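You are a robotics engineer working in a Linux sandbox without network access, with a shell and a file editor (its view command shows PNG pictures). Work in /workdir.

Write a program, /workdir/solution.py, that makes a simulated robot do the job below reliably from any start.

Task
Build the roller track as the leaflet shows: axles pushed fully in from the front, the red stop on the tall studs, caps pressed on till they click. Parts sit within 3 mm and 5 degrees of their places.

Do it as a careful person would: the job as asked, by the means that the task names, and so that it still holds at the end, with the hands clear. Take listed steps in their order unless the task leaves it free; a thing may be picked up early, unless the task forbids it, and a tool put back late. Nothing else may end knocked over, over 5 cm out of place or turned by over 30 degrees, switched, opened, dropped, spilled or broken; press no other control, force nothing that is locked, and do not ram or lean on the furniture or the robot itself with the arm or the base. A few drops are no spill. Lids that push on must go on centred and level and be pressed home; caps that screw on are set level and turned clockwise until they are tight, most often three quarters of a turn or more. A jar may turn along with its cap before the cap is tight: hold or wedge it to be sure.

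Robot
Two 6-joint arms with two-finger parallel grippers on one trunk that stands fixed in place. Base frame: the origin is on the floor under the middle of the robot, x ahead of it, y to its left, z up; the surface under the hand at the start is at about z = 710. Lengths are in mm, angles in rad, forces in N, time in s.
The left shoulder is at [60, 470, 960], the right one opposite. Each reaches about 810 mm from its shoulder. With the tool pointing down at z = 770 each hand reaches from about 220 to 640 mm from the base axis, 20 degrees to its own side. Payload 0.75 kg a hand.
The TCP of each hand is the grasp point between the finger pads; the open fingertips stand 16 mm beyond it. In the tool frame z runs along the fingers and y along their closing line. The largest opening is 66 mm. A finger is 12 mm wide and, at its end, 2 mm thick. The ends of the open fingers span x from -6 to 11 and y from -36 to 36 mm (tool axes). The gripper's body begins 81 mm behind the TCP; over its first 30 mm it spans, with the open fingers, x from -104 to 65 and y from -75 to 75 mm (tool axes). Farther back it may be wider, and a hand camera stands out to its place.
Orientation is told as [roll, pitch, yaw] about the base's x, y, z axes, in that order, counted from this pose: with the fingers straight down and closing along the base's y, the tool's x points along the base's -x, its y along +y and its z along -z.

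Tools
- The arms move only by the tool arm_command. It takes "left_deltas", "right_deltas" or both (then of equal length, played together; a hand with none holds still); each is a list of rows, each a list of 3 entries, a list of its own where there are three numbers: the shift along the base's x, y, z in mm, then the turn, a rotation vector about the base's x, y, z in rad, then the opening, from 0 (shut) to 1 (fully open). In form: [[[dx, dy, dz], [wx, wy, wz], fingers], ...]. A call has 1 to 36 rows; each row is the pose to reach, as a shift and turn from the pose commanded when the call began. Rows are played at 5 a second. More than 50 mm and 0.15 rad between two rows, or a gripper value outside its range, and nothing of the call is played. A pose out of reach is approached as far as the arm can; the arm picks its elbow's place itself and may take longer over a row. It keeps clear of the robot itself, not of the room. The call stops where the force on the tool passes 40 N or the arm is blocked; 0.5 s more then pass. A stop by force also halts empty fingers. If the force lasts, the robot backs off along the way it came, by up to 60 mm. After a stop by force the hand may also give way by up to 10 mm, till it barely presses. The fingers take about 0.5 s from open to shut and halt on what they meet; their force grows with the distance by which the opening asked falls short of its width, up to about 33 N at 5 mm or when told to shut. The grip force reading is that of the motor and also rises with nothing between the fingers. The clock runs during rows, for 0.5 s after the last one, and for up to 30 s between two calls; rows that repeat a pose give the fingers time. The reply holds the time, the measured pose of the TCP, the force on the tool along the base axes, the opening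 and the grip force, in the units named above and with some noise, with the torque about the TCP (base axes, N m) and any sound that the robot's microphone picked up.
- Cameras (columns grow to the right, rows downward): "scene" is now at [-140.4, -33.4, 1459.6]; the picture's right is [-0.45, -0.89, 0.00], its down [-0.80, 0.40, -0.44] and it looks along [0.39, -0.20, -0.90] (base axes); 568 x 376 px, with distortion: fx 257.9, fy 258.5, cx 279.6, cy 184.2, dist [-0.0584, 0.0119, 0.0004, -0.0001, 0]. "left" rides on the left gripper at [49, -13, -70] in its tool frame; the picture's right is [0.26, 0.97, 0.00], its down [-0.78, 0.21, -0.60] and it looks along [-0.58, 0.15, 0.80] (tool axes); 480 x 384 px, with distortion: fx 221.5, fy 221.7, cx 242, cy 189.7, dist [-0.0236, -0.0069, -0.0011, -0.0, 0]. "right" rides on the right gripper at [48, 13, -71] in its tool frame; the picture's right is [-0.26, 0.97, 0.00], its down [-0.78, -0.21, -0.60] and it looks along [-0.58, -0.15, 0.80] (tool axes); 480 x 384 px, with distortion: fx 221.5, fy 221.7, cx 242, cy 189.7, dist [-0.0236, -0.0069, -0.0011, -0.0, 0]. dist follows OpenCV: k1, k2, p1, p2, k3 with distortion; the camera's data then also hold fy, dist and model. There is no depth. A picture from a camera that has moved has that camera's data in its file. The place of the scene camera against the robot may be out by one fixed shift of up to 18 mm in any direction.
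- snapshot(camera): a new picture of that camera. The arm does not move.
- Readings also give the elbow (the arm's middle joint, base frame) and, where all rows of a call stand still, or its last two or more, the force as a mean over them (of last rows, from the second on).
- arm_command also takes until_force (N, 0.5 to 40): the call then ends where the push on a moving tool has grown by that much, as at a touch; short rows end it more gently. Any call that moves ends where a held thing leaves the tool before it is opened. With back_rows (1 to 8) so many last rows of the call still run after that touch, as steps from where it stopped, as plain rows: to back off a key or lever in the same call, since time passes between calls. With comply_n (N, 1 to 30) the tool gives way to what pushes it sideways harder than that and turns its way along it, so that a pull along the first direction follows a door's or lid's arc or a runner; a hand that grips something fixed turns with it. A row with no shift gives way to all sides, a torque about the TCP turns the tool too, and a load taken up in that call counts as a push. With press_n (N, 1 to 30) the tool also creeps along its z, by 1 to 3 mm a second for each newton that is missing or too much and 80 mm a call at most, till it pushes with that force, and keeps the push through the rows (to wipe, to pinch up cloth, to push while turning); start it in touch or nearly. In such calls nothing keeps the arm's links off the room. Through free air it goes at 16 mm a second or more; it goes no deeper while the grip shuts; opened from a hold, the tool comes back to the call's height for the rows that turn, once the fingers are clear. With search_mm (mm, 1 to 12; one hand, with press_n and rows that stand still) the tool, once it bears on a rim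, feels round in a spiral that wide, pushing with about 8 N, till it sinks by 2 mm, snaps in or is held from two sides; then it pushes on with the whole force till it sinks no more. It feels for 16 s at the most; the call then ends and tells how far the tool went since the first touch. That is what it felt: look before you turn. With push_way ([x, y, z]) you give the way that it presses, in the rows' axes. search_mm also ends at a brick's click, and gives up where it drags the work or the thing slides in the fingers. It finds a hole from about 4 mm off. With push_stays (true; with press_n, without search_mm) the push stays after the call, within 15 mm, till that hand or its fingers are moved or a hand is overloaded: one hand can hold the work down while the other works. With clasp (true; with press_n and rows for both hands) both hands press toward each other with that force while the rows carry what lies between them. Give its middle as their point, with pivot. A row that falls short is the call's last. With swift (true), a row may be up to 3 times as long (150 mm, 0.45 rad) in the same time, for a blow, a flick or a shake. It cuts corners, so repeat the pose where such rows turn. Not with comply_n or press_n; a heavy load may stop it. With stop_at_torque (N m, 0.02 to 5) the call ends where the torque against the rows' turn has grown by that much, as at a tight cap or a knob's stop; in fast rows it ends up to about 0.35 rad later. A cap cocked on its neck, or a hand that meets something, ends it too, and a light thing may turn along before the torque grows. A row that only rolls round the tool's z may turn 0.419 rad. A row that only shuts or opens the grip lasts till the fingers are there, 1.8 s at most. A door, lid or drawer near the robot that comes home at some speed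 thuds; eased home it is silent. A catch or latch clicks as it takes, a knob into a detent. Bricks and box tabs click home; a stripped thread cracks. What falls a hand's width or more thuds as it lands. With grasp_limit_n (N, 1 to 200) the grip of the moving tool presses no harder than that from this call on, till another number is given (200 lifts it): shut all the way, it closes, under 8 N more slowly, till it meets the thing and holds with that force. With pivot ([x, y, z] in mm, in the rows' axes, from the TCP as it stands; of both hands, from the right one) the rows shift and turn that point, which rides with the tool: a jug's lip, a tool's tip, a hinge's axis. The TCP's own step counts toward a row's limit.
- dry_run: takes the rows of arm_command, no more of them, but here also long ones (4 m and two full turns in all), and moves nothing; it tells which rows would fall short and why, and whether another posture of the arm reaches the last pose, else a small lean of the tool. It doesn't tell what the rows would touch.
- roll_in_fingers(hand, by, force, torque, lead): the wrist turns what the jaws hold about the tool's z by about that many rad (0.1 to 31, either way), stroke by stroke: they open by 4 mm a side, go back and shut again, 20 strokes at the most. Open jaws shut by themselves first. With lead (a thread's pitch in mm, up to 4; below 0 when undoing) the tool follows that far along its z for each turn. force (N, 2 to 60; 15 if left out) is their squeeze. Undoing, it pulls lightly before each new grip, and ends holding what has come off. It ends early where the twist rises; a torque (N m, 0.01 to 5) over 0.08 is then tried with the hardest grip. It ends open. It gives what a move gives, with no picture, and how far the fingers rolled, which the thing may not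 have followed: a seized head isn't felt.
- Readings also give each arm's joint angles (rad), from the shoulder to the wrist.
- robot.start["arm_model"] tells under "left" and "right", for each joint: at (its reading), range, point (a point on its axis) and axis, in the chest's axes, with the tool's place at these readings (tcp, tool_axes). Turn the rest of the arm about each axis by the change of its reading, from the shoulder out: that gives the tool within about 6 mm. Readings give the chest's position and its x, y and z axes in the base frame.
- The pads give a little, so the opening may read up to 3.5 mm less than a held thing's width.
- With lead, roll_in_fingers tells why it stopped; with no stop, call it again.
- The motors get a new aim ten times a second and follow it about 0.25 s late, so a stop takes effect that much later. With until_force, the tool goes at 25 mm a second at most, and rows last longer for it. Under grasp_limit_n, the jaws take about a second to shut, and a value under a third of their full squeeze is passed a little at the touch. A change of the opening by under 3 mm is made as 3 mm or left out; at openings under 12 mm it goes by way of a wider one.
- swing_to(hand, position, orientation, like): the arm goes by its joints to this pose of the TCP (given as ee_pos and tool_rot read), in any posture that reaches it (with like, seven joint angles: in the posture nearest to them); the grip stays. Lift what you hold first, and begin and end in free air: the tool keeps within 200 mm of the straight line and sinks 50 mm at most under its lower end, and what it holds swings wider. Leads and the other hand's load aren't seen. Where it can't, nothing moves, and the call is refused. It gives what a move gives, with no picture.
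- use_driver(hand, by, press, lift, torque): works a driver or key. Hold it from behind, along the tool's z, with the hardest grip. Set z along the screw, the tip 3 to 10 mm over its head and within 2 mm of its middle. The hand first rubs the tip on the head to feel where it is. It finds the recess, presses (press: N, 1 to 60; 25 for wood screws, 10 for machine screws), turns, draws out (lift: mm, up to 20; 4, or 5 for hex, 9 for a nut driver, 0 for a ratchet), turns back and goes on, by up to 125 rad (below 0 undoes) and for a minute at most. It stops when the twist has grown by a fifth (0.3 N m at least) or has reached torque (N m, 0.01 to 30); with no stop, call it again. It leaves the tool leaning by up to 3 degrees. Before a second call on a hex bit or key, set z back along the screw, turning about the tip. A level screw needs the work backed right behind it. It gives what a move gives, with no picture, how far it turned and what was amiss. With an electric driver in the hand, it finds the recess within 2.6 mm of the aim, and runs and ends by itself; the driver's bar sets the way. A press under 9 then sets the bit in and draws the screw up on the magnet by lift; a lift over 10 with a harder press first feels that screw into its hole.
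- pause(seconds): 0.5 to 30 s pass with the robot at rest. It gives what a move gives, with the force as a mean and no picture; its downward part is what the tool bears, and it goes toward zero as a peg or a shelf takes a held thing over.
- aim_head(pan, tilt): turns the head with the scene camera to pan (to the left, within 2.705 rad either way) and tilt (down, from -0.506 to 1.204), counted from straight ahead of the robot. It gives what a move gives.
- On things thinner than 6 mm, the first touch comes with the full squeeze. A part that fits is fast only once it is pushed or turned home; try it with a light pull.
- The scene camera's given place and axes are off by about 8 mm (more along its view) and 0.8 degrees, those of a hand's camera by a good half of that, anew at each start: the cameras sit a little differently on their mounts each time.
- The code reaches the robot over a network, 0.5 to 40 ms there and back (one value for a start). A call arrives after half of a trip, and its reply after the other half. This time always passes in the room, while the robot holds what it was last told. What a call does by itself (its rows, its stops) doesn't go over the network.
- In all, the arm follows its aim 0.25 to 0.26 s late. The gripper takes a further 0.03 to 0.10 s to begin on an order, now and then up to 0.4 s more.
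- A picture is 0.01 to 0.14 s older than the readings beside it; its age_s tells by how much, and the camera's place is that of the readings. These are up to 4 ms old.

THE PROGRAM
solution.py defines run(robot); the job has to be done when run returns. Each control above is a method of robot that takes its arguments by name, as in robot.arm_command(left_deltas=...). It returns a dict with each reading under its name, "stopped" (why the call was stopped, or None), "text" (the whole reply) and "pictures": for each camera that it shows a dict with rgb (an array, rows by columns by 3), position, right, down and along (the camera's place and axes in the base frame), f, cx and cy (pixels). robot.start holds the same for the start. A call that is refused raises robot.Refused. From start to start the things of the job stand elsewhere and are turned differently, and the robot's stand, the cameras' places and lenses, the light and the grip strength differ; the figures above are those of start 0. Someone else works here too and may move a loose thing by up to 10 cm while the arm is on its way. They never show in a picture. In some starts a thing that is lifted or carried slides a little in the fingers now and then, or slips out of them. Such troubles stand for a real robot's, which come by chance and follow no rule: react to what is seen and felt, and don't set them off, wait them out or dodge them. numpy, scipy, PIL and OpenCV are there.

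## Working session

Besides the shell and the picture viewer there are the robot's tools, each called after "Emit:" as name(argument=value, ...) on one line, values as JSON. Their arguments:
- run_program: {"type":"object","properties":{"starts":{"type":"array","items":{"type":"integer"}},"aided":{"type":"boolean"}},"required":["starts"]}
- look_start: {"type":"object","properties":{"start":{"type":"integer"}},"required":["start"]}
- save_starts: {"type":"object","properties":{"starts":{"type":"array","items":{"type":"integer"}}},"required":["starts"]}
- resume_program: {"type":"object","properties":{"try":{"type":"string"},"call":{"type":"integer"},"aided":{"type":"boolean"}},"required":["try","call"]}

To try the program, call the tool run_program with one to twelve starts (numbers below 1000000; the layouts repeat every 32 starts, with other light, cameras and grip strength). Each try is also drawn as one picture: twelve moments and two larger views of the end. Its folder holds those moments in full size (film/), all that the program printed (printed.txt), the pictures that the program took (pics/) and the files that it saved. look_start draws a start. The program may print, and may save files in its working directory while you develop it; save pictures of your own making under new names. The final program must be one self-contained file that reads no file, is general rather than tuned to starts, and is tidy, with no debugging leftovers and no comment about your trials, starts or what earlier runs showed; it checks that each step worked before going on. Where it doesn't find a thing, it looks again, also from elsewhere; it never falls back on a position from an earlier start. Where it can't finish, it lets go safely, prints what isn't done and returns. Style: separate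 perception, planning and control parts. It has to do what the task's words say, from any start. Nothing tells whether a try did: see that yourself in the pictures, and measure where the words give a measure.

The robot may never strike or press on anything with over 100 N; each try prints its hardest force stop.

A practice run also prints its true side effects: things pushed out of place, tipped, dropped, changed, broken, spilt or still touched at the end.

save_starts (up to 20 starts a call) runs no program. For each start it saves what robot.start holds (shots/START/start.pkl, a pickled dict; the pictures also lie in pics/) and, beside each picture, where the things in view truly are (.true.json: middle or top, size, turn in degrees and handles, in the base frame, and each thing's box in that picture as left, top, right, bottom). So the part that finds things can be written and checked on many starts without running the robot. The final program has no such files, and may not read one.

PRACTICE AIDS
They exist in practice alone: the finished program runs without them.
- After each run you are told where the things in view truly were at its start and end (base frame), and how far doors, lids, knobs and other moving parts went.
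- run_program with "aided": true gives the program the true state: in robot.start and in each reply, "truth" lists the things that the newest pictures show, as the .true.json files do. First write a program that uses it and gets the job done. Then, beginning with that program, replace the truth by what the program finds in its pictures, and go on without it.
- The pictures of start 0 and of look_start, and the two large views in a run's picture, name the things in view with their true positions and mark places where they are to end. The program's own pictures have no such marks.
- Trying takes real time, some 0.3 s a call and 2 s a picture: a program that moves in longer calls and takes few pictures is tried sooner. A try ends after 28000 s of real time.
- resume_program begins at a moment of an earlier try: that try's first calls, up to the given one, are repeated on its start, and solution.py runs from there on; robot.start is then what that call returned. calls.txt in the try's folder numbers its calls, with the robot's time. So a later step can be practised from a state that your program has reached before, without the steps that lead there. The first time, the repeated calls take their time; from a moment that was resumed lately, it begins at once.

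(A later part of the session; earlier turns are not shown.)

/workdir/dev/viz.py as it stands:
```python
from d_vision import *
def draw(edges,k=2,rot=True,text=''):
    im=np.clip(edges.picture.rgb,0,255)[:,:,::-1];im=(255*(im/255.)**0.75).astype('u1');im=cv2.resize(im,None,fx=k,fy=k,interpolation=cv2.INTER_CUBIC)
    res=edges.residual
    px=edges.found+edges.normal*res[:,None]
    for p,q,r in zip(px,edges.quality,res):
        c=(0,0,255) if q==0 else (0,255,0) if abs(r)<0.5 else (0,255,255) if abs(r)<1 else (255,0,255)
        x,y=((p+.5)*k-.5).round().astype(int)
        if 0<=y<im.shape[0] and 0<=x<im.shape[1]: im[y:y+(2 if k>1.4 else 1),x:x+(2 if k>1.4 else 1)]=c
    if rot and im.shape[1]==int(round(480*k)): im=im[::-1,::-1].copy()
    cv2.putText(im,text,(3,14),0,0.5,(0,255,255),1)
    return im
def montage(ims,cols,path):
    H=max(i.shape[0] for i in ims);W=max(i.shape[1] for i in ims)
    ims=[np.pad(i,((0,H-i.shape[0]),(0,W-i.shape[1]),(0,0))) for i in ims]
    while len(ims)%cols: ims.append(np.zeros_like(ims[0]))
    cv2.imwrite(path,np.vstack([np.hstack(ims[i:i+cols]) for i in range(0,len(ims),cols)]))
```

Emit:
run_program(starts=[352,353,354,355,356,357,358,359,360,361,362,366])

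```text
start 352: the program ran to its end; ended at 1262 s after 1050 calls; force stops 0; side effects: none; picture: runs/049_start352/film.png
truly, at the start (base frame, mm): blue side rail middle [308.0, -255.0, 743.0], turned -90.0 degrees; blue side rail middle [356.0, -255.0, 743.0], turned -90.0 degrees; orange roller middle [339.0, 61.0, 737.0], turned -90.0 degrees; headed axle middle [354.0, -470.0, 734.0], turned -90.0 degrees; orange roller middle [339.0, 3.0, 737.0], turned -90.0 degrees; headed axle middle [354.0, -520.0, 734.0], turned -90.0 degrees; orange roller middle [338.0, -55.0, 737.0], turned -90.0 degrees; headed axle middle [354.0, -570.0, 734.0], turned -90.0 degrees; orange roller middle [451.0, 61.0, 737.0], turned -90.0 degrees; headed axle middle [506.0, -470.0, 734.0], turned -90.0 degrees; orange roller middle [451.0, 3.0, 737.0], turned -90.0 degrees; headed axle middle [506.0, -520.0, 734.0], turned -90.0 degrees; orange roller middle [450.0, -55.0, 737.0], turned -90.0 degrees; headed axle middle [506.0, -570.0, 734.0], turned -90.0 degrees; red end stop middle [571.0, -255.0, 733.0], turned -90.0 degrees; yellow stud cap middle [549.0, 65.0, 730.0], turned -90.0 degrees
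truly, at the end (base frame, mm): blue side rail middle [421.0, -255.0, 755.0], turned -90.0 degrees; blue side rail middle [517.0, -255.0, 755.0], turned -90.0 degrees; orange roller middle [470.0, -276.0, 763.0], turned -90.0 degrees; headed axle middle [465.0, -150.0, 764.0], turned -90.0 degrees; orange roller middle [470.0, -318.0, 763.0], turned -90.0 degrees; headed axle middle [465.0, -192.0, 764.0], turned -90.0 degrees; orange roller middle [470.0, -360.0, 763.0], turned -90.0 degrees; headed axle middle [465.0, -234.0, 764.0], turned -90.0 degrees; orange roller middle [470.0, -150.0, 763.0], turned -90.0 degrees; headed axle middle [465.0, -360.0, 764.0], turned -90.0 degrees; orange roller middle [470.0, -192.0, 763.0], turned -90.0 degrees; headed axle middle [465.0, -318.0, 764.0], turned -90.0 degrees; orange roller middle [470.0, -234.0, 763.0], turned -90.0 degrees; headed axle middle [465.0, -276.0, 764.0], turned -90.0 degrees; red end stop middle [468.0, -399.0, 787.0], turned 180.0 degrees; yellow stud cap middle [421.0, -112.0, 785.0], turned -97.0 degrees
The roller track is built.

start 353: the program ran to its end; ended at 1484 s after 1173 calls; force stops 0; side effects: none; picture: runs/049_start353/film.png
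truly, at the start (base frame, mm): blue side rail middle [258.0, -105.0, 743.0], turned -90.0 degrees; blue side rail middle [306.0, -105.0, 743.0], turned -90.0 degrees; orange roller middle [289.0, 211.0, 737.0], turned -90.0 degrees; headed axle middle [304.0, -320.0, 734.0], turned -90.0 degrees; orange roller middle [289.0, 153.0, 737.0], turned -90.0 degrees; headed axle middle [304.0, -370.0, 734.0], turned -90.0 degrees; orange roller middle [289.0, 95.0, 737.0], turned -90.0 degrees; headed axle middle [304.0, -420.0, 734.0], turned -90.0 degrees; orange roller middle [401.0, 211.0, 737.0], turned -90.0 degrees; headed axle middle [456.0, -320.0, 734.0], turned -90.0 degrees; orange roller middle [401.0, 153.0, 737.0], turned -90.0 degrees; headed axle middle [456.0, -370.0, 734.0], turned -90.0 degrees; orange roller middle [401.0, 95.0, 737.0], turned -90.0 degrees; headed axle middle [456.0, -420.0, 734.0], turned -90.0 degrees; red end stop middle [521.0, -105.0, 733.0], turned -90.0 degrees; yellow stud cap middle [499.0, 215.0, 730.0], turned -90.0 degrees
truly, at the end (base frame, mm): blue side rail middle [371.0, -104.0, 755.0], turned -90.0 degrees; blue side rail middle [467.0, -105.0, 755.0], turned -90.0 degrees; orange roller middle [420.0, -41.0, 763.0], turned -90.0 degrees; headed axle middle [415.0, 1.0, 764.0], turned -90.0 degrees; orange roller middle [420.0, -168.0, 763.0], turned -90.0 degrees; headed axle middle [415.0, -41.0, 764.0], turned -90.0 degrees; orange roller middle [420.0, -209.0, 763.0], turned -90.0 degrees; headed axle middle [415.0, -126.0, 764.0], turned -90.0 degrees; orange roller middle [420.0, -126.0, 763.0], turned -90.0 degrees; headed axle middle [414.0, -209.0, 764.0], turned -90.0 degrees; orange roller middle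 [420.0, -84.0, 763.0], turned -90.0 degrees; headed axle middle [415.0, -84.0, 764.0], turned -90.0 degrees; orange roller middle [420.0, 1.0, 763.0], turned -90.0 degrees; headed axle middle [414.0, -168.0, 764.0], turned -90.0 degrees; red end stop middle [418.0, -248.0, 787.0], turned 0.0 degrees; yellow stud cap middle [467.0, -248.0, 807.0], turned -176.0 degrees
The roller track is built.

start 354: the program ran to its end; ended at 1297 s after 1025 calls; force stops 0; side effects: none; picture: runs/049_start354/film.png
truly, at the start (base frame, mm): blue side rail middle [259.0, -255.0, 743.0], turned -90.0 degrees; blue side rail middle [307.0, -255.0, 743.0], turned -90.0 degrees; orange roller middle [289.0, 61.0, 737.0], turned -90.0 degrees; headed axle middle [304.0, -469.0, 734.0], turned -90.0 degrees; orange roller middle [289.0, 3.0, 737.0], turned -90.0 degrees; headed axle middle [304.0, -519.0, 734.0], turned -90.0 degrees; orange roller middle [289.0, -55.0, 737.0], turned -90.0 degrees; headed axle middle [304.0, -569.0, 734.0], turned -90.0 degrees; orange roller middle [401.0, 61.0, 737.0], turned -90.0 degrees; headed axle middle [456.0, -469.0, 734.0], turned -90.0 degrees; orange roller middle [401.0, 3.0, 737.0], turned -90.0 degrees; headed axle middle [456.0, -519.0, 734.0], turned -90.0 degrees; orange roller middle [401.0, -55.0, 737.0], turned -90.0 degrees; headed axle middle [456.0, -569.0, 734.0], turned -90.0 degrees; red end stop middle [522.0, -255.0, 733.0], turned -90.0 degrees; yellow stud cap middle [492.0, 81.0, 730.0], turned 31.0 degrees
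truly, at the end (base frame, mm): blue side rail middle [371.0, -255.0, 755.0], turned -90.0 degrees; blue side rail middle [467.0, -255.0, 755.0], turned -90.0 degrees; orange roller middle [420.0, -233.0, 763.0], turned -90.0 degrees; headed axle middle [415.0, -233.0, 764.0], turned -90.0 degrees; orange roller middle [420.0, -318.0, 763.0], turned -90.0 degrees; headed axle middle [415.0, -192.0, 764.0], turned -90.0 degrees; orange roller middle [420.0, -360.0, 763.0], turned -90.0 degrees; headed axle middle [415.0, -318.0, 764.0], turned -90.0 degrees; orange roller middle [420.0, -150.0, 763.0], turned -90.0 degrees; headed axle middle [415.0, -150.0, 764.0], turned -90.0 degrees; orange roller middle [420.0, -192.0, 763.0], turned -90.0 degrees; headed axle middle [414.0, -360.0, 764.0], turned -90.0 degrees; orange roller middle [420.0, -276.0, 763.0], turned -90.0 degrees; headed axle middle [415.0, -276.0, 764.0], turned -90.0 degrees; red end stop middle [418.0, -398.0, 787.0], turned 179.0 degrees; yellow stud cap middle [371.0, -112.0, 785.0], turned -30.0 degrees
The roller track is built.

start 355: the program ran to its end; ended at 1668 s after 1289 calls; force stops 0; side effects: none; picture: runs/049_start355/film.png
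truly, at the start (base frame, mm): blue side rail middle [359.0, -205.0, 743.0], turned -90.0 degrees; blue side rail middle [407.0, -205.0, 743.0], turned -90.0 degrees; orange roller middle [389.0, 111.0, 737.0], turned -90.0 degrees; headed axle middle [404.0, -419.0, 734.0], turned -90.0 degrees; orange roller middle [389.0, 53.0, 737.0], turned -90.0 degrees; headed axle middle [404.0, -469.0, 734.0], turned -90.0 degrees; orange roller middle [389.0, -5.0, 737.0], turned -90.0 degrees; headed axle middle [404.0, -519.0, 734.0], turned -90.0 degrees; orange roller middle [501.0, 111.0, 737.0], turned -90.0 degrees; headed axle middle [556.0, -419.0, 734.0], turned -90.0 degrees; orange roller middle [501.0, 53.0, 737.0], turned -90.0 degrees; headed axle middle [556.0, -469.0, 734.0], turned -90.0 degrees; orange roller middle [501.0, -5.0, 737.0], turned -90.0 degrees; headed axle middle [556.0, -519.0, 734.0], turned -90.0 degrees; red end stop middle [622.0, -205.0, 733.0], turned -90.0 degrees; yellow stud cap middle [599.0, 115.0, 730.0], turned -90.0 degrees
truly, at the end (base frame, mm): blue side rail middle [471.0, -204.0, 755.0], turned -90.0 degrees; blue side rail middle [567.0, -205.0, 755.0], turned -90.0 degrees; orange roller middle [520.0, -226.0, 763.0], turned -90.0 degrees; headed axle middle [515.0, -142.0, 764.0], turned -91.0 degrees; orange roller middle [520.0, -268.0, 763.0], turned -91.0 degrees; headed axle middle [514.0, -310.0, 764.0], turned -90.0 degrees; orange roller middle [520.0, -310.0, 763.0], turned -90.0 degrees; headed axle middle [515.0, -268.0, 764.0], turned -91.0 degrees; orange roller middle [520.0, -184.0, 763.0], turned -90.0 degrees; headed axle middle [515.0, -100.0, 764.0], turned -91.0 degrees; orange roller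 middle [520.0, -142.0, 763.0], turned -91.0 degrees; headed axle middle [515.0, -184.0, 764.0], turned -90.0 degrees; orange roller middle [520.0, -100.0, 763.0], turned -91.0 degrees; headed axle middle [515.0, -226.0, 764.0], turned -90.0 degrees; red end stop middle [518.0, -348.0, 787.0], turned 180.0 degrees; yellow stud cap middle [471.0, -348.0, 807.0], turned -122.0 degrees
Not done: the caps (no cap can be brought to its place); the last check

start 356: the program ran to its end; ended at 1262 s after 1060 calls; force stops 0; side effects: none; picture: runs/049_start356/film.png
truly, at the start (base frame, mm): blue side rail middle [308.0, -255.0, 743.0], turned -90.0 degrees; blue side rail middle [356.0, -255.0, 743.0], turned -90.0 degrees; orange roller middle [339.0, 61.0, 737.0], turned -90.0 degrees; headed axle middle [354.0, -470.0, 734.0], turned -90.0 degrees; orange roller middle [339.0, 3.0, 737.0], turned -90.0 degrees; headed axle middle [354.0, -520.0, 734.0], turned -90.0 degrees; orange roller middle [338.0, -55.0, 737.0], turned -90.0 degrees; headed axle middle [354.0, -570.0, 734.0], turned -90.0 degrees; orange roller middle [451.0, 61.0, 737.0], turned -90.0 degrees; headed axle middle [506.0, -470.0, 734.0], turned -90.0 degrees; orange roller middle [451.0, 3.0, 737.0], turned -90.0 degrees; headed axle middle [506.0, -520.0, 734.0], turned -90.0 degrees; orange roller middle [450.0, -55.0, 737.0], turned -90.0 degrees; headed axle middle [506.0, -570.0, 734.0], turned -90.0 degrees; red end stop middle [564.0, -268.0, 733.0], turned 100.0 degrees; yellow stud cap middle [549.0, 65.0, 730.0], turned -90.0 degrees
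truly, at the end (base frame, mm): blue side rail middle [517.0, -255.0, 755.0], turned -90.0 degrees; blue side rail middle [421.0, -255.0, 755.0], turned -90.0 degrees; orange roller middle [469.0, -276.0, 763.0], turned -90.0 degrees; headed axle middle [464.0, -192.0, 764.0], turned -90.0 degrees; orange roller middle [470.0, -318.0, 763.0], turned -90.0 degrees; headed axle middle [464.0, -150.0, 764.0], turned -90.0 degrees; orange roller middle [470.0, -360.0, 763.0], turned -90.0 degrees; headed axle middle [464.0, -234.0, 764.0], turned -90.0 degrees; orange roller middle [470.0, -150.0, 763.0], turned -90.0 degrees; headed axle middle [464.0, -360.0, 764.0], turned -91.0 degrees; orange roller middle [470.0, -192.0, 763.0], turned -90.0 degrees; headed axle middle [464.0, -318.0, 764.0], turned -90.0 degrees; orange roller middle [469.0, -234.0, 763.0], turned -90.0 degrees; headed axle middle [464.0, -276.0, 764.0], turned -90.0 degrees; red end stop middle [468.0, -398.0, 787.0], turned 0.0 degrees; yellow stud cap middle [420.0, -112.0, 785.0], turned -82.0 degrees
The roller track is built.

start 357: the program ran to its end; ended at 1563 s after 1247 calls; force stops 0; side effects: none; picture: runs/049_start357/film.png
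truly, at the start (base frame, mm): blue side rail middle [308.0, -105.0, 743.0], turned -90.0 degrees; blue side rail middle [356.0, -105.0, 743.0], turned -90.0 degrees; orange roller middle [339.0, 211.0, 737.0], turned -90.0 degrees; headed axle middle [354.0, -320.0, 734.0], turned -90.0 degrees; orange roller middle [339.0, 153.0, 737.0], turned -90.0 degrees; headed axle middle [354.0, -370.0, 734.0], turned -90.0 degrees; orange roller middle [339.0, 95.0, 737.0], turned -90.0 degrees; headed axle middle [354.0, -420.0, 734.0], turned -90.0 degrees; orange roller middle [451.0, 211.0, 737.0], turned -90.0 degrees; headed axle middle [506.0, -320.0, 734.0], turned -90.0 degrees; orange roller middle [451.0, 153.0, 737.0], turned -90.0 degrees; headed axle middle [506.0, -370.0, 734.0], turned -90.0 degrees; orange roller middle [451.0, 95.0, 737.0], turned -90.0 degrees; headed axle middle [506.0, -420.0, 734.0], turned -90.0 degrees; red end stop middle [562.0, -120.0, 733.0], turned 92.0 degrees; yellow stud cap middle [540.0, 203.0, 730.0], turned -17.0 degrees
truly, at the end (base frame, mm): blue side rail middle [421.0, -104.0, 755.0], turned -90.0 degrees; blue side rail middle [517.0, -105.0, 755.0], turned -90.0 degrees; orange roller middle [470.0, -125.0, 763.0], turned -90.0 degrees; headed axle middle [465.0, -41.0, 764.0], turned -90.0 degrees; orange roller middle [470.0, -83.0, 763.0], turned -90.0 degrees; headed axle middle [465.0, -83.0, 764.0], turned -90.0 degrees; orange roller middle [470.0, -209.0, 763.0], turned -90.0 degrees; headed axle middle [465.0, 0.0, 764.0], turned -90.0 degrees; orange roller middle [470.0, -168.0, 763.0], turned -90.0 degrees; headed axle middle [464.0, -125.0, 764.0], turned -90.0 degrees; orange roller middle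 [470.0, -41.0, 763.0], turned -90.0 degrees; headed axle middle [464.0, -168.0, 764.0], turned -90.0 degrees; orange roller middle [470.0, 0.0, 763.0], turned -90.0 degrees; headed axle middle [464.0, -209.0, 764.0], turned -90.0 degrees; red end stop middle [469.0, -248.0, 787.0], turned 0.0 degrees; yellow stud cap middle [420.0, -248.0, 807.0], turned -84.0 degrees
The roller track is built.

start 358: the program ran to its end; ended at 1496 s after 1216 calls; force stops 0; side effects: none; picture: runs/049_start358/film.png
truly, at the start (base frame, mm): blue side rail middle [284.0, -132.0, 743.0], turned 89.0 degrees; blue side rail middle [356.0, -105.0, 743.0], turned -90.0 degrees; orange roller middle [339.0, 211.0, 737.0], turned -90.0 degrees; headed axle middle [354.0, -320.0, 734.0], turned -90.0 degrees; orange roller middle [339.0, 153.0, 737.0], turned -90.0 degrees; headed axle middle [354.0, -370.0, 734.0], turned -90.0 degrees; orange roller middle [339.0, 95.0, 737.0], turned -90.0 degrees; headed axle middle [354.0, -420.0, 734.0], turned -90.0 degrees; orange roller middle [451.0, 211.0, 737.0], turned -90.0 degrees; headed axle middle [506.0, -320.0, 734.0], turned -90.0 degrees; orange roller middle [451.0, 153.0, 737.0], turned -90.0 degrees; headed axle middle [506.0, -370.0, 734.0], turned -90.0 degrees; orange roller middle [451.0, 95.0, 737.0], turned -90.0 degrees; headed axle middle [506.0, -420.0, 734.0], turned -90.0 degrees; red end stop middle [571.0, -105.0, 733.0], turned -90.0 degrees; yellow stud cap middle [549.0, 215.0, 730.0], turned -90.0 degrees
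truly, at the end (base frame, mm): blue side rail middle [421.0, -104.0, 755.0], turned 90.0 degrees; blue side rail middle [517.0, -105.0, 755.0], turned -90.0 degrees; orange roller middle [470.0, -125.0, 763.0], turned -90.0 degrees; headed axle middle [464.0, -83.0, 764.0], turned -90.0 degrees; orange roller middle [470.0, -42.0, 763.0], turned -90.0 degrees; headed axle middle [465.0, -42.0, 764.0], turned -90.0 degrees; orange roller middle [470.0, -210.0, 763.0], turned -90.0 degrees; headed axle middle [465.0, 0.0, 764.0], turned -90.0 degrees; orange roller middle [470.0, -83.0, 763.0], turned -90.0 degrees; headed axle middle [465.0, -125.0, 764.0], turned -90.0 degrees; orange roller middle [470.0, -167.0, 763.0], turned -90.0 degrees; headed axle middle [464.0, -210.0, 764.0], turned -90.0 degrees; orange roller middle [470.0, 0.0, 763.0], turned -90.0 degrees; headed axle middle [464.0, -167.0, 764.0], turned -90.0 degrees; red end stop middle [468.0, -248.0, 787.0], turned 180.0 degrees; yellow stud cap middle [516.0, -248.0, 807.0], turned -163.0 degrees
The roller track is built.

start 359: the program ran to its end; ended at 1461 s after 1135 calls; force stops 0; side effects: none; picture: runs/049_start359/film.png
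truly, at the start (base frame, mm): blue side rail middle [308.0, -205.0, 743.0], turned -90.0 degrees; blue side rail middle [356.0, -205.0, 743.0], turned -90.0 degrees; orange roller middle [339.0, 111.0, 737.0], turned -90.0 degrees; headed axle middle [354.0, -420.0, 734.0], turned -90.0 degrees; orange roller middle [339.0, 53.0, 737.0], turned -90.0 degrees; headed axle middle [354.0, -470.0, 734.0], turned -90.0 degrees; orange roller middle [338.0, -5.0, 737.0], turned -90.0 degrees; headed axle middle [354.0, -520.0, 734.0], turned -90.0 degrees; orange roller middle [451.0, 111.0, 737.0], turned -90.0 degrees; headed axle middle [506.0, -420.0, 734.0], turned -90.0 degrees; orange roller middle [451.0, 53.0, 737.0], turned -90.0 degrees; headed axle middle [506.0, -470.0, 734.0], turned -90.0 degrees; orange roller middle [450.0, -5.0, 737.0], turned -90.0 degrees; headed axle middle [506.0, -520.0, 734.0], turned -90.0 degrees; red end stop middle [571.0, -205.0, 733.0], turned -90.0 degrees; yellow stud cap middle [533.0, 131.0, 730.0], turned 26.0 degrees
truly, at the end (base frame, mm): blue side rail middle [517.0, -205.0, 755.0], turned -90.0 degrees; blue side rail middle [421.0, -205.0, 755.0], turned -90.0 degrees; orange roller middle [470.0, -141.0, 763.0], turned -90.0 degrees; headed axle middle [465.0, -141.0, 764.0], turned -90.0 degrees; orange roller middle [470.0, -267.0, 763.0], turned -90.0 degrees; headed axle middle [465.0, -99.0, 764.0], turned -90.0 degrees; orange roller middle [470.0, -310.0, 763.0], turned -91.0 degrees; headed axle middle [465.0, -183.0, 764.0], turned -90.0 degrees; orange roller middle [470.0, -99.0, 763.0], turned -90.0 degrees; headed axle middle [465.0, -226.0, 764.0], turned -90.0 degrees; orange roller middle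 [470.0, -183.0, 763.0], turned -90.0 degrees; headed axle middle [465.0, -310.0, 764.0], turned -91.0 degrees; orange roller middle [470.0, -226.0, 763.0], turned -90.0 degrees; headed axle middle [465.0, -268.0, 764.0], turned -90.0 degrees; red end stop middle [468.0, -349.0, 787.0], turned 180.0 degrees; yellow stud cap middle [517.0, -348.0, 807.0], turned -45.0 degrees
The roller track is built.

start 360: the program ran to its end; ended at 1318 s after 1076 calls; force stops 0; side effects: none; picture: runs/049_start360/film.png
truly, at the start (base frame, mm): blue side rail middle [309.0, -255.0, 743.0], turned -90.0 degrees; blue side rail middle [357.0, -255.0, 743.0], turned -90.0 degrees; orange roller middle [339.0, 61.0, 737.0], turned -90.0 degrees; headed axle middle [354.0, -469.0, 734.0], turned -90.0 degrees; orange roller middle [339.0, 3.0, 737.0], turned -90.0 degrees; headed axle middle [354.0, -519.0, 734.0], turned -90.0 degrees; orange roller middle [339.0, -55.0, 737.0], turned -90.0 degrees; headed axle middle [354.0, -569.0, 734.0], turned -90.0 degrees; orange roller middle [451.0, 61.0, 737.0], turned -90.0 degrees; headed axle middle [506.0, -469.0, 734.0], turned -90.0 degrees; orange roller middle [451.0, 3.0, 737.0], turned -90.0 degrees; headed axle middle [506.0, -519.0, 734.0], turned -90.0 degrees; orange roller middle [451.0, -55.0, 737.0], turned -90.0 degrees; headed axle middle [506.0, -569.0, 734.0], turned -90.0 degrees; red end stop middle [572.0, -255.0, 733.0], turned -90.0 degrees; yellow stud cap middle [549.0, 65.0, 730.0], turned -90.0 degrees
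truly, at the end (base frame, mm): blue side rail middle [421.0, -255.0, 755.0], turned -90.0 degrees; blue side rail middle [517.0, -255.0, 755.0], turned -90.0 degrees; orange roller middle [470.0, -276.0, 763.0], turned -90.0 degrees; headed axle middle [465.0, -150.0, 764.0], turned -90.0 degrees; orange roller middle [470.0, -318.0, 763.0], turned -91.0 degrees; headed axle middle [464.0, -192.0, 764.0], turned -90.0 degrees; orange roller middle [470.0, -360.0, 763.0], turned -91.0 degrees; headed axle middle [464.0, -233.0, 764.0], turned -90.0 degrees; orange roller middle [470.0, -150.0, 763.0], turned -90.0 degrees; headed axle middle [464.0, -318.0, 764.0], turned -91.0 degrees; orange roller middle [470.0, -192.0, 763.0], turned -90.0 degrees; headed axle middle [464.0, -360.0, 764.0], turned -91.0 degrees; orange roller middle [470.0, -233.0, 763.0], turned -90.0 degrees; headed axle middle [464.0, -276.0, 764.0], turned -90.0 degrees; red end stop middle [468.0, -398.0, 787.0], turned 180.0 degrees; yellow stud cap middle [516.0, -112.0, 785.0], turned -150.0 degrees
The roller track is built.

start 361: the program ran to its end; ended at 1552 s after 1275 calls; force stops 0; side effects: none; picture: runs/049_start361/film.png
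truly, at the start (base frame, mm): blue side rail middle [358.0, -155.0, 743.0], turned -90.0 degrees; blue side rail middle [406.0, -155.0, 743.0], turned -90.0 degrees; orange roller middle [389.0, 161.0, 737.0], turned -90.0 degrees; headed axle middle [404.0, -370.0, 734.0], turned -90.0 degrees; orange roller middle [389.0, 103.0, 737.0], turned -90.0 degrees; headed axle middle [404.0, -420.0, 734.0], turned -90.0 degrees; orange roller middle [389.0, 45.0, 737.0], turned -90.0 degrees; headed axle middle [404.0, -470.0, 734.0], turned -90.0 degrees; orange roller middle [501.0, 161.0, 737.0], turned -90.0 degrees; headed axle middle [556.0, -370.0, 734.0], turned -90.0 degrees; orange roller middle [501.0, 103.0, 737.0], turned -90.0 degrees; headed axle middle [556.0, -420.0, 734.0], turned -90.0 degrees; orange roller middle [501.0, 45.0, 737.0], turned -90.0 degrees; headed axle middle [556.0, -470.0, 734.0], turned -90.0 degrees; red end stop middle [621.0, -155.0, 733.0], turned -90.0 degrees; yellow stud cap middle [599.0, 165.0, 730.0], turned -90.0 degrees
truly, at the end (base frame, mm): blue side rail middle [471.0, -154.0, 755.0], turned -90.0 degrees; blue side rail middle [567.0, -154.0, 755.0], turned -90.0 degrees; orange roller middle [520.0, -218.0, 763.0], turned -90.0 degrees; headed axle middle [515.0, -50.0, 764.0], turned -90.0 degrees; orange roller middle [520.0, -133.0, 763.0], turned -90.0 degrees; headed axle middle [515.0, -133.0, 764.0], turned -90.0 degrees; orange roller middle [520.0, -259.0, 763.0], turned -90.0 degrees; headed axle middle [515.0, -259.0, 764.0], turned -90.0 degrees; orange roller middle [520.0, -175.0, 763.0], turned -90.0 degrees; headed axle middle [515.0, -92.0, 764.0], turned -90.0 degrees; orange roller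 middle [520.0, -92.0, 763.0], turned -90.0 degrees; headed axle middle [515.0, -175.0, 764.0], turned -90.0 degrees; orange roller middle [520.0, -50.0, 763.0], turned -90.0 degrees; headed axle middle [515.0, -218.0, 764.0], turned -90.0 degrees; red end stop middle [518.0, -299.0, 787.0], turned 180.0 degrees; yellow stud cap middle [567.0, -298.0, 807.0], turned -162.0 degrees
The roller track is built.

start 362: the program ran to its end; ended at 1469 s after 1190 calls; force stops 0; side effects: none; picture: runs/049_start362/film.png
truly, at the start (base frame, mm): blue side rail middle [309.0, -55.0, 743.0], turned -90.0 degrees; blue side rail middle [357.0, -55.0, 743.0], turned -90.0 degrees; orange roller middle [339.0, 261.0, 737.0], turned -90.0 degrees; headed axle middle [354.0, -269.0, 734.0], turned -90.0 degrees; orange roller middle [339.0, 203.0, 737.0], turned -90.0 degrees; headed axle middle [354.0, -319.0, 734.0], turned -90.0 degrees; orange roller middle [339.0, 145.0, 737.0], turned -90.0 degrees; headed axle middle [354.0, -369.0, 734.0], turned -90.0 degrees; orange roller middle [451.0, 261.0, 737.0], turned -90.0 degrees; headed axle middle [506.0, -269.0, 734.0], turned -90.0 degrees; orange roller middle [451.0, 203.0, 737.0], turned -90.0 degrees; headed axle middle [506.0, -319.0, 734.0], turned -90.0 degrees; orange roller middle [451.0, 145.0, 737.0], turned -90.0 degrees; headed axle middle [506.0, -369.0, 734.0], turned -90.0 degrees; red end stop middle [572.0, -55.0, 733.0], turned -90.0 degrees; yellow stud cap middle [549.0, 265.0, 730.0], turned -90.0 degrees
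truly, at the end (base frame, mm): blue side rail middle [517.0, -56.0, 755.0], turned -90.0 degrees; blue side rail middle [421.0, -55.0, 755.0], turned -90.0 degrees; orange roller middle [470.0, 7.0, 763.0], turned -90.0 degrees; headed axle middle [464.0, 8.0, 764.0], turned -90.0 degrees; orange roller middle [470.0, -34.0, 763.0], turned -90.0 degrees; headed axle middle [465.0, -34.0, 764.0], turned -90.0 degrees; orange roller middle [470.0, -76.0, 763.0], turned -90.0 degrees; headed axle middle [465.0, 49.0, 764.0], turned -90.0 degrees; orange roller middle [470.0, -118.0, 763.0], turned -90.0 degrees; headed axle middle [464.0, -76.0, 764.0], turned -90.0 degrees; orange roller middle [470.0, -160.0, 763.0], turned -90.0 degrees; headed axle middle [464.0, -118.0, 764.0], turned -90.0 degrees; orange roller middle [470.0, 49.0, 763.0], turned -90.0 degrees; headed axle middle [464.0, -160.0, 764.0], turned -90.0 degrees; red end stop middle [469.0, -198.0, 787.0], turned 180.0 degrees; yellow stud cap middle [517.0, -198.0, 807.0], turned -134.0 degrees
The roller track is built.

start 366: the program ran to its end; ended at 1338 s after 1067 calls; force stops 0; side effects: none; picture: runs/049_start366/film.png
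truly, at the start (base frame, mm): blue side rail middle [258.0, -205.0, 743.0], turned -90.0 degrees; blue side rail middle [318.0, -229.0, 743.0], turned 94.0 degrees; orange roller middle [289.0, 111.0, 737.0], turned -90.0 degrees; headed axle middle [304.0, -420.0, 734.0], turned -90.0 degrees; orange roller middle [289.0, 53.0, 737.0], turned -90.0 degrees; headed axle middle [304.0, -470.0, 734.0], turned -90.0 degrees; orange roller middle [288.0, -5.0, 737.0], turned -90.0 degrees; headed axle middle [304.0, -520.0, 734.0], turned -90.0 degrees; orange roller middle [401.0, 111.0, 737.0], turned -90.0 degrees; headed axle middle [456.0, -420.0, 734.0], turned -90.0 degrees; orange roller middle [401.0, 53.0, 737.0], turned -90.0 degrees; headed axle middle [456.0, -470.0, 734.0], turned -90.0 degrees; orange roller middle [400.0, -5.0, 737.0], turned -90.0 degrees; headed axle middle [456.0, -520.0, 734.0], turned -90.0 degrees; red end stop middle [521.0, -205.0, 733.0], turned -90.0 degrees; yellow stud cap middle [499.0, 115.0, 730.0], turned -90.0 degrees
truly, at the end (base frame, mm): blue side rail middle [371.0, -205.0, 755.0], turned -90.0 degrees; blue side rail middle [467.0, -205.0, 755.0], turned 90.0 degrees; orange roller middle [420.0, -142.0, 763.0], turned -90.0 degrees; headed axle middle [415.0, -226.0, 764.0], turned -90.0 degrees; orange roller middle [420.0, -268.0, 763.0], turned -90.0 degrees; headed axle middle [415.0, -142.0, 764.0], turned -90.0 degrees; orange roller middle [420.0, -310.0, 763.0], turned -90.0 degrees; headed axle middle [415.0, -268.0, 764.0], turned -90.0 degrees; orange roller middle [420.0, -100.0, 763.0], turned -90.0 degrees; headed axle middle [415.0, -100.0, 764.0], turned -90.0 degrees; orange roller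 middle [420.0, -184.0, 763.0], turned -90.0 degrees; headed axle middle [415.0, -184.0, 764.0], turned -90.0 degrees; orange roller middle [420.0, -226.0, 763.0], turned -90.0 degrees; headed axle middle [415.0, -310.0, 764.0], turned -90.0 degrees; red end stop middle [419.0, -348.0, 787.0], turned -180.0 degrees; yellow stud cap middle [467.0, -62.0, 785.0], turned -135.0 degrees
The roller track is built.
```

```bash
cd /workdir; cp solution.py tmp/solution_049.py; ls runs/049_start355; ls runs/049_start355/pics | grep png | tail -12; tail -5 runs/049_start355/calls.txt | cut -c1-200; grep -c snap runs/049_start355/calls.txt
```

```text
calls.txt
film
film.png
pics
printed.txt
solution.py
982_right.png
984_left.png
985_right.png
987_left.png
988_right.png
990_left.png
991_right.png
993_left.png
994_right.png
996_left.png
997_right.png
999_left.png
1285 1637.2 s arm_command
1286 1651.9 s arm_command
1287 1652.7 s arm_command
1288 1667.3 s arm_command
1289 1668.2 s arm_command
662
```

View /workdir/runs/049_start355/film.png

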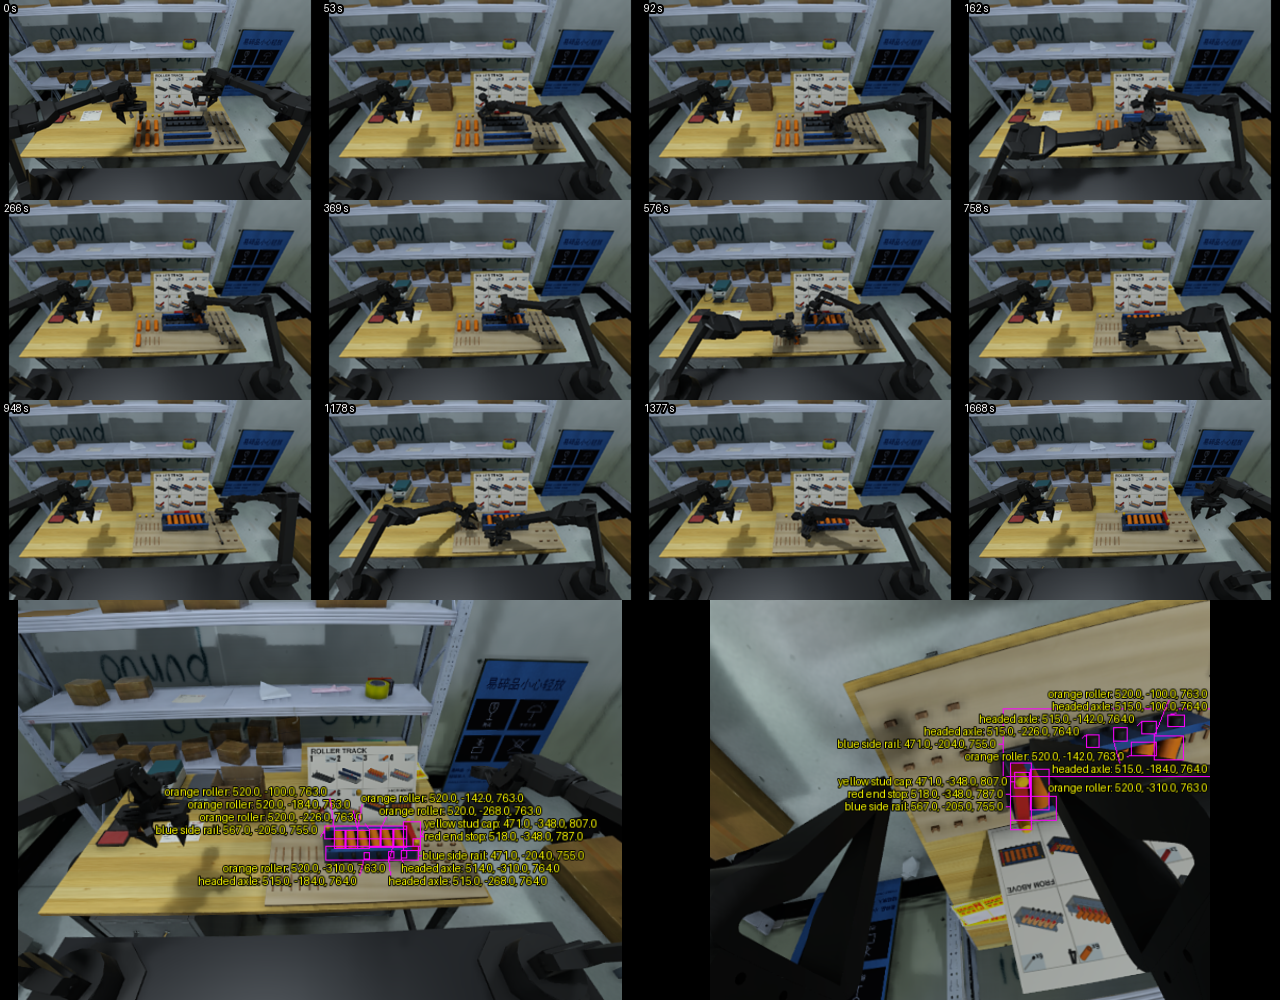

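```bash
cd /workdir && ls runs/049_start355/pics | grep png | sort -n | tail -6; ls runs/049_start355/film; grep -v snapshot runs/049_start355/calls.txt | tail -22 | cut -c1-60 | paste - - ; cat tmp/two.py; sed -n 1,200p src/i_plan.py
```

```text
1330_left.png
1331_right.png
1334_left.png
1335_right.png
1337_left.png
1338_right.png
00_0s.png
01_53s.png
02_92s.png
03_162s.png
04_266s.png
05_369s.png
06_576s.png
07_758s.png
08_948s.png
09_1178s.png
10_1377s.png
11_1668s.png
1254 1589.8 s arm_command	1257 1590.8 s arm_command
1260 1598.9 s arm_command	1263 1600.0 s arm_command
1266 1601.3 s arm_command	1267 1602.4 s arm_command
1268 1603.8 s arm_command	1271 1605.5 s arm_command
1272 1607.8 s arm_command	1275 1609.1 s arm_command
1278 1610.3 s arm_command	1279 1611.5 s arm_command
1280 1612.6 s arm_command	1281 1613.8 s arm_command
1282 1615.1 s arm_command	1283 1621.9 s arm_command
1284 1632.2 s arm_command	1285 1637.2 s arm_command
1286 1651.9 s arm_command	1287 1652.7 s arm_command
1288 1667.3 s arm_command	1289 1668.2 s arm_command
import sys;sys.path[:0]=['/workdir/dev']
from offline import *
ims=[]
for a in sys.argv[1:]:
    run,n=a.split(':');run=run.replace('s','_start');L=at(run,int(n))
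    for k in range(len(L['sides'])):
        im=cv2.imread(files(run)[L['shot']+k]);im=(255*(im/255.)**0.6).astype(np.uint8);cv2.putText(im,a,(5,15),0,0.5,(255,255,255));ims.append(im)
viz.montage(ims,4 if len(ims)>6 else 2 if len(ims)<5 else 3,'/workdir/tmp/m.png')
from h_space import *

# How far the tool leans from a part's upright: in general, and on a cap that has fallen over.
LEANS, FALLEN_LEANS = either_way(15, 25, 35, 45) * DEG, either_way(70, 90, 110, 135)[1:] * DEG
# How much wider than a part the fingers are when they reach for it and when they let go of it.
REACH_PLAY, RELEASE_PLAY = 12, 7
# How far back a hand stands before it takes a part from the other one, and after it has given one.
STAND_OFF = 90
# How steeply a camera looks down, in degrees.
FROM_ABOVE, FROM_THE_SIDE, ANY_HEIGHT = (55, 70), (15, 28), (20, 35, 50, 70)


def tool_turn(kind, side, lean):
    """How the tool is turned in a part's frame: closing across it, one way round or the other, and leaning along it."""
    return rot(kind.closing * lean) @ basis(np.cross(side * kind.closing, -Z), side * kind.closing)


def grips(kind, fine=False):
    """The poses, in a part's frame, in which the tool can hold it; the fine choice adds more, and off-centre ones."""
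    twists, offsets, leans = (0,), [0 * Z], LEANS
    if fine and kind is CAP:
        twists, offsets, leans = np.array([0, 7, 14]) * DEG, np.outer((0, 3), Z), np.arange(-50, 51, 5) * DEG
    elif fine and kind.proper is STOP:
        offsets = np.outer((0, 4, 7), Z)
    elif fine and kind is ROLLER:
        offsets = np.outer(either_way(16, 30), X)
    sides, leans = ((1,), np.r_[leans, FALLEN_LEANS]) if kind is CAP else ((1, -1), leans)
    for point, side, lean, twist, offset in product(kind.grips, sides, leans, twists, offsets):
        r = rot(Z * twist) @ tool_turn(kind, side, lean)
        yield pose(point + offset - r @ (FINGER_X, 0, FINGER_END - kind.depth), r)


def spins(kind, t):
    """The poses that are the same as this one but for a turn about a round part's axis."""
    if kind.axis is None:
        return [t]
    if kind is CAP:
        return [t @ pose(r=rot(Z * angle)) for angle in np.arange(0, 360, 20) * DEG]
    level = basis(t[:3, 0], np.cross(Z, t[:3, 0]))
    return [pose(t[:3, 3], level @ rot(X * angle)) for angle in LEANS]


def as_picked(kind, t, fine=False):
    """The poses in which a part lying at t may come to be in the fingers, each with a cost.

    The fingers can tip a bar, and with the fine choice also push it aside as they shut.
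    """
    if kind.axis is not None:
        return [(spun, 0) for spun in spins(kind, t)]
    skews, shifts = ((0, 8, 14, 20), (0, 4)) if fine else ((0, 4, 8, 14), (0,))
    return [(t @ pose(sign * shift * X, rot(sign * skew * DEG * Y)), skew / 2.5 + shift)
            for sign, skew, shift in product((1, -1), skews, shifts) if sign > 0 or skew or shift]


def as_placed(kind, t):
    """The poses that do for a part that is to be at t."""
    return [(spun, 0) for end in kind.ends for spun in spins(kind, t @ end)]


def strain(kind, grip):
    """The cost of holding a bar off its middle."""
    return (apply(grip, (FINGER_X, 0, 8))[1] * (kind.solids[0].high - kind.solids[0].low).prod() / 2e6) ** 2


def sweep(q, other):
    """The cost of swinging a held part far round between two postures."""
    return 0 if other is None else 1.5 * (np.maximum(np.abs(q - other) - 1.3, 0) ** 2).sum()


def cheapest(space, options, grip, skin, shifts, bound=np.inf, other=None):
    """Of the (pose, cost) options for a part, the best for the arm at all the shifts; gives (cost, pose).

    The part is carried from there to the other posture, or back, if one is given.
    """
    ranked, best = [], (bound, None)
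    for t, cost in (option for option in options if (option[0] @ grip)[2, 2] < -0.4):
        postures = list(takewhile(lambda q: q is not None, (space.posture(shifted(t @ grip, s)) for s in shifts)))
        if len(postures) == len(shifts):
            cost += space.whim() + max(map(space.effort, postures)) + sweep(postures[0], other)
            ranked.append((cost, t, postures))
    for cost, t, postures in sorted(ranked, key=lambda entry: entry[0]):
        if cost >= best[0]:
            break
        clearance = min(space.clearance(q, skin, 4) for q in postures)
        cost += (4 - clearance) ** 2 / 2 + 25 * max(1 - clearance, 0)
        if clearance > -2 and cost < best[0]:
            best = (cost, t)
    return best


# A narrow opening that a part meets so far before its seat, at these points, while it is held at the pivots.
Mouth = namedtuple("Mouth", "before points pivots", defaults=[[]])


class Seat:
    """Where a part belongs, the mouths that it passes, in their order, and the way that it comes.

    It is let go so far short of its home, and counts as set once it is within the slack of that.
    Where it binds in the hand within the glide of that, it is left to slide down by itself.
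    """

    def __init__(self, home, mouths=(), way=-Z, short=0, slack=3):
        self.home, self.mouths, self.way, self.short, self.slack = home, mouths, way, short, slack
        self.bore = home if way is X else None
        self.pose = shifted(home, -short * way)
        self.stroke = (mouths[0].before if mouths else 5) + 14
        self.glide = max(9, mouths[-1].before - 20) if mouths else 6

    def best(self, space, kind, grip, bound=np.inf, start=None):
        return cheapest(space, as_placed(kind, self.pose), grip, hand_skin(kind.width + RELEASE_PLAY),
                        [0 * self.way, -self.stroke * self.way], bound, start)

    def lag(self, part):
        """How far a part on its way into the seat is from where it is let go; infinite if it is elsewhere."""
        offsets = min((part.keys - apply(t, part.kind.keys) for t, _ in as_placed(part.kind, self.pose)), key=norm)
        lag, aside = lag_and_aside(offsets, self.way)
        return lag if aside < (6 if self.bore is None else 15) and -self.short - 6 < lag < self.stroke else np.inf


def lag_and_aside(offsets, way):
    """How far the offsets go against the way, and how far across it, at the most."""
    return (offsets @ -way).max(), np.linalg.norm(np.cross(offsets, way), axis=1).max()


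def rail_seat(x):
    tall, short = (x, -STUD_Y, 80), (x, STUD_Y, 60)
    return Seat(pose((x, 0, 33)), [Mouth(74.2, [tall, short]), Mouth(52.2, [short], [tall])])


def roller_seat(scene, y):
    x = np.mean([rail.world[0, 3] for rail in scene.built(RAIL)])
    return Seat(pose((x, y, 40.7)), [Mouth(28.3, [(-40, y, RAIL_TOP), (40, y, RAIL_TOP)])])


def axle_seat(scene, y):
    front = min(scene.built(RAIL), key=lambda rail: rail.world[0, 3]).world[:3, 3]
    near, far = (-STUD_X, y, AXLE_HEIGHT), (41, y, AXLE_HEIGHT)
    return Seat(pose((front[0] - 7 + 51.4, y + front[1], AXLE_HEIGHT)),
                [Mouth(104, [near]), Mouth(89, [near]), Mouth(8, [far], [near])], X, 11, 25)


def stop_seat():
    studs = [(x, -STUD_Y, 80) for x in (-STUD_X, STUD_X)]
    return Seat(pose((0, -STUD_Y, 65), rot(Z * np.pi / 2)), [Mouth(32.2, studs)])


def cap_seat(x, y):
    home = pose((x, y, (STOP_TOP if y < 0 else RAIL_TOP) + 8.5))
    return Seat(home, [Mouth(6.2, [home[:3, 3]])], short=4)


def spots(scene, kind):
    """The places where a part can be put down for a while."""
    if kind is ROLLER:
        seats = [Seat(t) for t in RUNNERS] + [roller_seat(scene, y) for y in SLOTS[3:]]
        return [seat for seat in seats if scene.vacant(kind, [seat.pose])]
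    if kind.proper is RAIL:
        poses = level_poses(list(product((-112, -160), (0, -45, 45), (0,))), [0])
    else:
        yaws = {STOP: (0, np.pi / 2), AXLE: (0, np.pi / 2, -np.pi / 2)}.get(kind.proper, (0,))
        places = [(-135, y, 0) for y in (0, 60, -60, 120, -120)]
        poses = level_poses(places + ([(100, -120, 0), (100, -175, 0)] if kind is CAP else []), yaws)
    return [Seat(t) for t in scene.vacant(kind, poses @ kind.rest)]


def stopovers(scene, part):
    """The spots for a part; a cap that has fallen over can also be laid on its side there, to be taken another way."""
    if part.kind is not CAP or part.world[2, 2] > 0.7:
        return spots(scene, part.kind)
    poses = level_poses([(-135, y, CAP.width / 2) for y in (60, -60)], np.arange(0, 360, 45) * DEG)
    return spots(scene, CAP) + [Seat(t) for t in scene.vacant(CAP, poses @ QUARTER_ROLL)]


Transfer = namedtuple("Transfer", "cost hand picked grip")


def plan_pick(space, kind, lying, grip, bound, end=None, fine=False):
    """The cost of taking a part that lies at a pose with this grip, and the part's pose as it is taken."""
    closing = np.vstack([hand_skin(kind.width + REACH_PLAY), hand_skin(kind.width)])
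    options = [(t, cost + strain(kind, grip)) for t, cost in as_picked(kind, lying, fine)]
    options = [option for option in options if option[1] < bound]
    return cheapest(space, options, grip, closing, [0 * Z, 25 * Z], bound, end)


def reach_opening(space, tool, width):
    """The widest opening with which the fingers can come up to a part of this width that they are to take at a pose."""
    for opening in (WIDEST, (WIDEST + width + REACH_PLAY) / 2):
        skin = np.vstack([fingers_skin(opening) - back * Z for back in (28, 42, 55)])
        if space.obstacles.clearance(apply(tool, skin), 4) >= 4:
            return opening
    return width + REACH_PLAY


def plan_transfer(scene, part, lying, seat, bound):
    """The best hand and grip to take a part that lies at a pose to a seat; with no hand if there is none."""
    best = Transfer(bound, None, None, None)
    for hand in scene.hands[::-1]:
        space = Space(scene, hand, (), [part])
        for grip in grips(part.kind):
            cost, placed = seat.best(space, part.kind, grip, best.cost)
```

```bash
cd /workdir && sed -n 200,330p src/i_plan.py
```

```text
            cost, placed = seat.best(space, part.kind, grip, best.cost)
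            if placed is not None:
                more, picked = plan_pick(space, part.kind, lying, grip, best.cost - cost, hand.posture(placed @ grip))
                if picked is not None:
                    best = Transfer(cost + more, hand, picked, grip)
    return best


def plan_fetch(scene, parts, seat):
    """The best way to bring one of the parts toward a seat: (part, transfer, the spot where it stops over or None)."""
    best, bound = None, 45
    for part in parts:
        if (direct := plan_transfer(scene, part, part.world, seat, bound)).hand:
            best, bound = (part, direct, None), direct.cost
    for spot in stopovers(scene, parts[0]) if bound > 16 else ():
        if norm((spot.pose - seat.pose)[:3, 3]) > 20:
            second = plan_transfer(scene, parts[0], spot.pose, seat, bound - 3)
            for part in parts if second.hand else ():
                if (first := plan_transfer(scene, part, part.world, spot, bound - 2 - second.cost)).hand:
                    best, bound = (part, first, spot), first.cost + second.cost + 1
    return best


def best_picks(scene, parts, margin):
    """Each (part, space, transfer) that takes one of the parts, by any grip, within a margin of the best one."""
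    picks, bound = [], 130
    for part, hand in product(parts, scene.hands):
        space = Space(scene, hand, (), [part])
        for grip in grips(part.kind, True):
            cost, picked = plan_pick(space, part.kind, part.world, grip, bound, fine=True)
            if picked is not None:
                picks.append((part, space, Transfer(cost, hand, picked, grip)))
                bound = min(bound, cost + margin)
    return sorted(picks, key=lambda pick: pick[2].cost)


def plan_rescue(scene, parts):
    """As plan_fetch, for parts that are hard to get at: by whatever grip takes one best, to any handy spot."""
    for part, space, transfer in best_picks(scene, parts, 15):
        start = transfer.hand.posture(transfer.picked @ transfer.grip)
        costs = [(spot.best(space, part.kind, transfer.grip, 45, start)[0], spot) for spot in stopovers(scene, part)]
        cost, spot = min(costs, key=lambda entry: entry[0], default=(45, None))
        if cost < 45:
            return part, transfer, spot
    return None


def plan_next(scene, parts, seat):
    """As plan_fetch. A part in the seat's way comes first, and then a stray, which may be in another seat's way."""
    nearest = min(parts, key=lambda part: (seat.lag(part), norm((part.world - seat.pose)[:3, 3])))
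    in_the_way = seat.lag(nearest) < np.inf or norm((nearest.world - seat.pose)[:3, 3]) < 45
    strays = [part for part in parts if part.stray]
    for choice in [[nearest]] if in_the_way else [strays, parts] if 0 < len(strays) < len(parts) else [parts]:
        if plan := plan_fetch(scene, choice, seat) or plan_rescue(scene, choice):
            return plan
    return None


# A bar is held out at the air pose, and taken with a grip in the frame that the turn gives it.
HandOver = namedtuple("HandOver", "cost air turn grip")


def takings(scene, part, hand, seat):
    """The grips in which a hand may take over a toppled bar, with the cost of going on to the seat or to a spot."""
    kind, space, options = part.kind.righted, Space(scene, hand, (), [part]), []
    goals = [(seat, 0)] + [(spot, 12) for spot in spots(scene, kind)[:3]]
    for grip in grips(kind):
        cost = 0 if kind.righted else min(goal.best(space, kind, grip, 45)[0] + extra for goal, extra in goals)
        if cost < 45:
            options += [HandOver(cost + strain(kind, grip), None, end @ QUARTER_ROLL, grip) for end in part.kind.ends]
    return sorted(options, key=lambda option: option.cost)


def meetings(stand, left, right):
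    """Poses before the robot for a bar that both tools hold, at these poses in its frame, each from its own side."""
    turn = basis(Y, -Z) @ basis(right[:3, 2] - left[:3, 2], right[:3, 2] + left[:3, 2]).T
    return [stand @ pose((x, 0, z), rot(Z * yaw * DEG) @ rot(-Y * pitch * DEG) @ turn)
            for x, z, pitch, yaw in product((370, 440), (900, 950), (0, 25, 50), (0, 25, -25))]


def plan_hand_over(scene, part, giver, grip, options, bound=90):
    """The best of the options for the other hand to take a toppled bar out of this grip; None if none will do."""
    kind, taker, best = part.kind, scene.partner(giver), None
    fingers = [(solid, grip @ pose(side * (kind.width + RELEASE_PLAY) / 2 * Y), 0)
               for side in (-1, 1) for solid in finger_solids(side)]
    holding = Obstacles(fingers + [(solid, grip, 10) for solid in giver.solids])
    skins = np.vstack([hand_skin(kind.width), apply(inv(grip), kind.skin)]), hand_skin(WIDEST)
    reaching = np.vstack([hand_skin(kind.righted.width + REACH_PLAY), hand_skin(WIDEST) - 28 * Z])
    spaces, tried = [Space(scene, hand, (), [part]) for hand in (giver, taker)], 0
    for option in takewhile(lambda option: option.cost < bound and tried < 6, options):
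        tool = option.turn @ option.grip
        if (room := holding.clearance(apply(tool, reaching), 10)) < 5:
            continue
        tried += 1
        for air in meetings(giver.stand, *((grip, tool) if giver.side == "left" else (tool, grip))):
            uses = [(space, space.posture(air @ t @ pose(-back * Z)), skin)
                    for space, t, skin in zip(spaces, (grip, tool), skins) for back in (0, STAND_OFF)]
            if all(q is not None for _, q, _ in uses):
                cost = option.cost + (10 - room) + sum(space.effort(q) for space, q, _ in uses) / 4 + scene.whim()
                if cost < bound and all(space.clearance(q, skin, 25) >= 25 for space, q, skin in uses):
                    best, bound = option._replace(cost=cost, air=air), cost
    return best


def plan_righting(scene, parts, seat, bound=200):
    """The best way to pick up one of these toppled bars for a hand-over, as (part, transfer); None if there is none."""
    best, options = None, {}
    for part, _, transfer in best_picks(scene, parts, 20)[:40]:
        if transfer.cost + 5 < bound:
            if (key := (part, transfer.hand)) not in options:
                options[key] = takings(scene, part, scene.partner(transfer.hand), seat)
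            if plan := plan_hand_over(scene, part, transfer.hand, transfer.grip, options[key], bound - transfer.cost):
                best, bound = (part, transfer), transfer.cost + plan.cost
    return best


def can_be_taken(scene, part, entries):
    """Whether a hand could well take a part once the other loose ones are gone and these things are in the way."""
    spaces = [Space(scene, hand, entries, [other for other in scene.parts if not other.built]) for hand in scene.hands]
    return any(plan_pick(space, part.kind, part.world, grip, 24)[1] is not None
               for space, grip in product(spaces, grips(part.kind)))


def plan_press(scene, part, home, point, way, stroke):
    """The best hand, and its pose at the end, for shut fingertips to push a point of a part along the way home.

    The point and the way are in the part's frame.
    """
    best, shifts = (np.inf, None, None), np.linspace(0, -stroke * home[:3, :3] @ way, 3)
    for hand, side, lean in product(scene.hands, (1, -1), LEANS):
        r = tool_turn(part.kind, side, lean)
```

```bash
cd /workdir && python3 - <<'EOF'
import sys;sys.path[:0]=['dev','src']
import cv2,numpy as np,glob,os
import viz
fs=sorted(glob.glob('runs/049_start355/pics/*.png'),key=lambda f:int(os.path.basename(f).split('_')[0]))
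print(len(fs))
ims=[]
sel=[f for f in fs[:60]][4:28:3]+fs[-4:]
for f in sel:
    im=cv2.imread(f);im=(255*(im/255.)**0.6).astype(np.uint8);im=cv2.resize(im,(480,384));cv2.putText(im,os.path.basename(f),(5,15),0,0.5,(255,255,255));ims.append(im)
viz.montage(ims,4,'tmp/m.png')
EOF
```

```text
665
```

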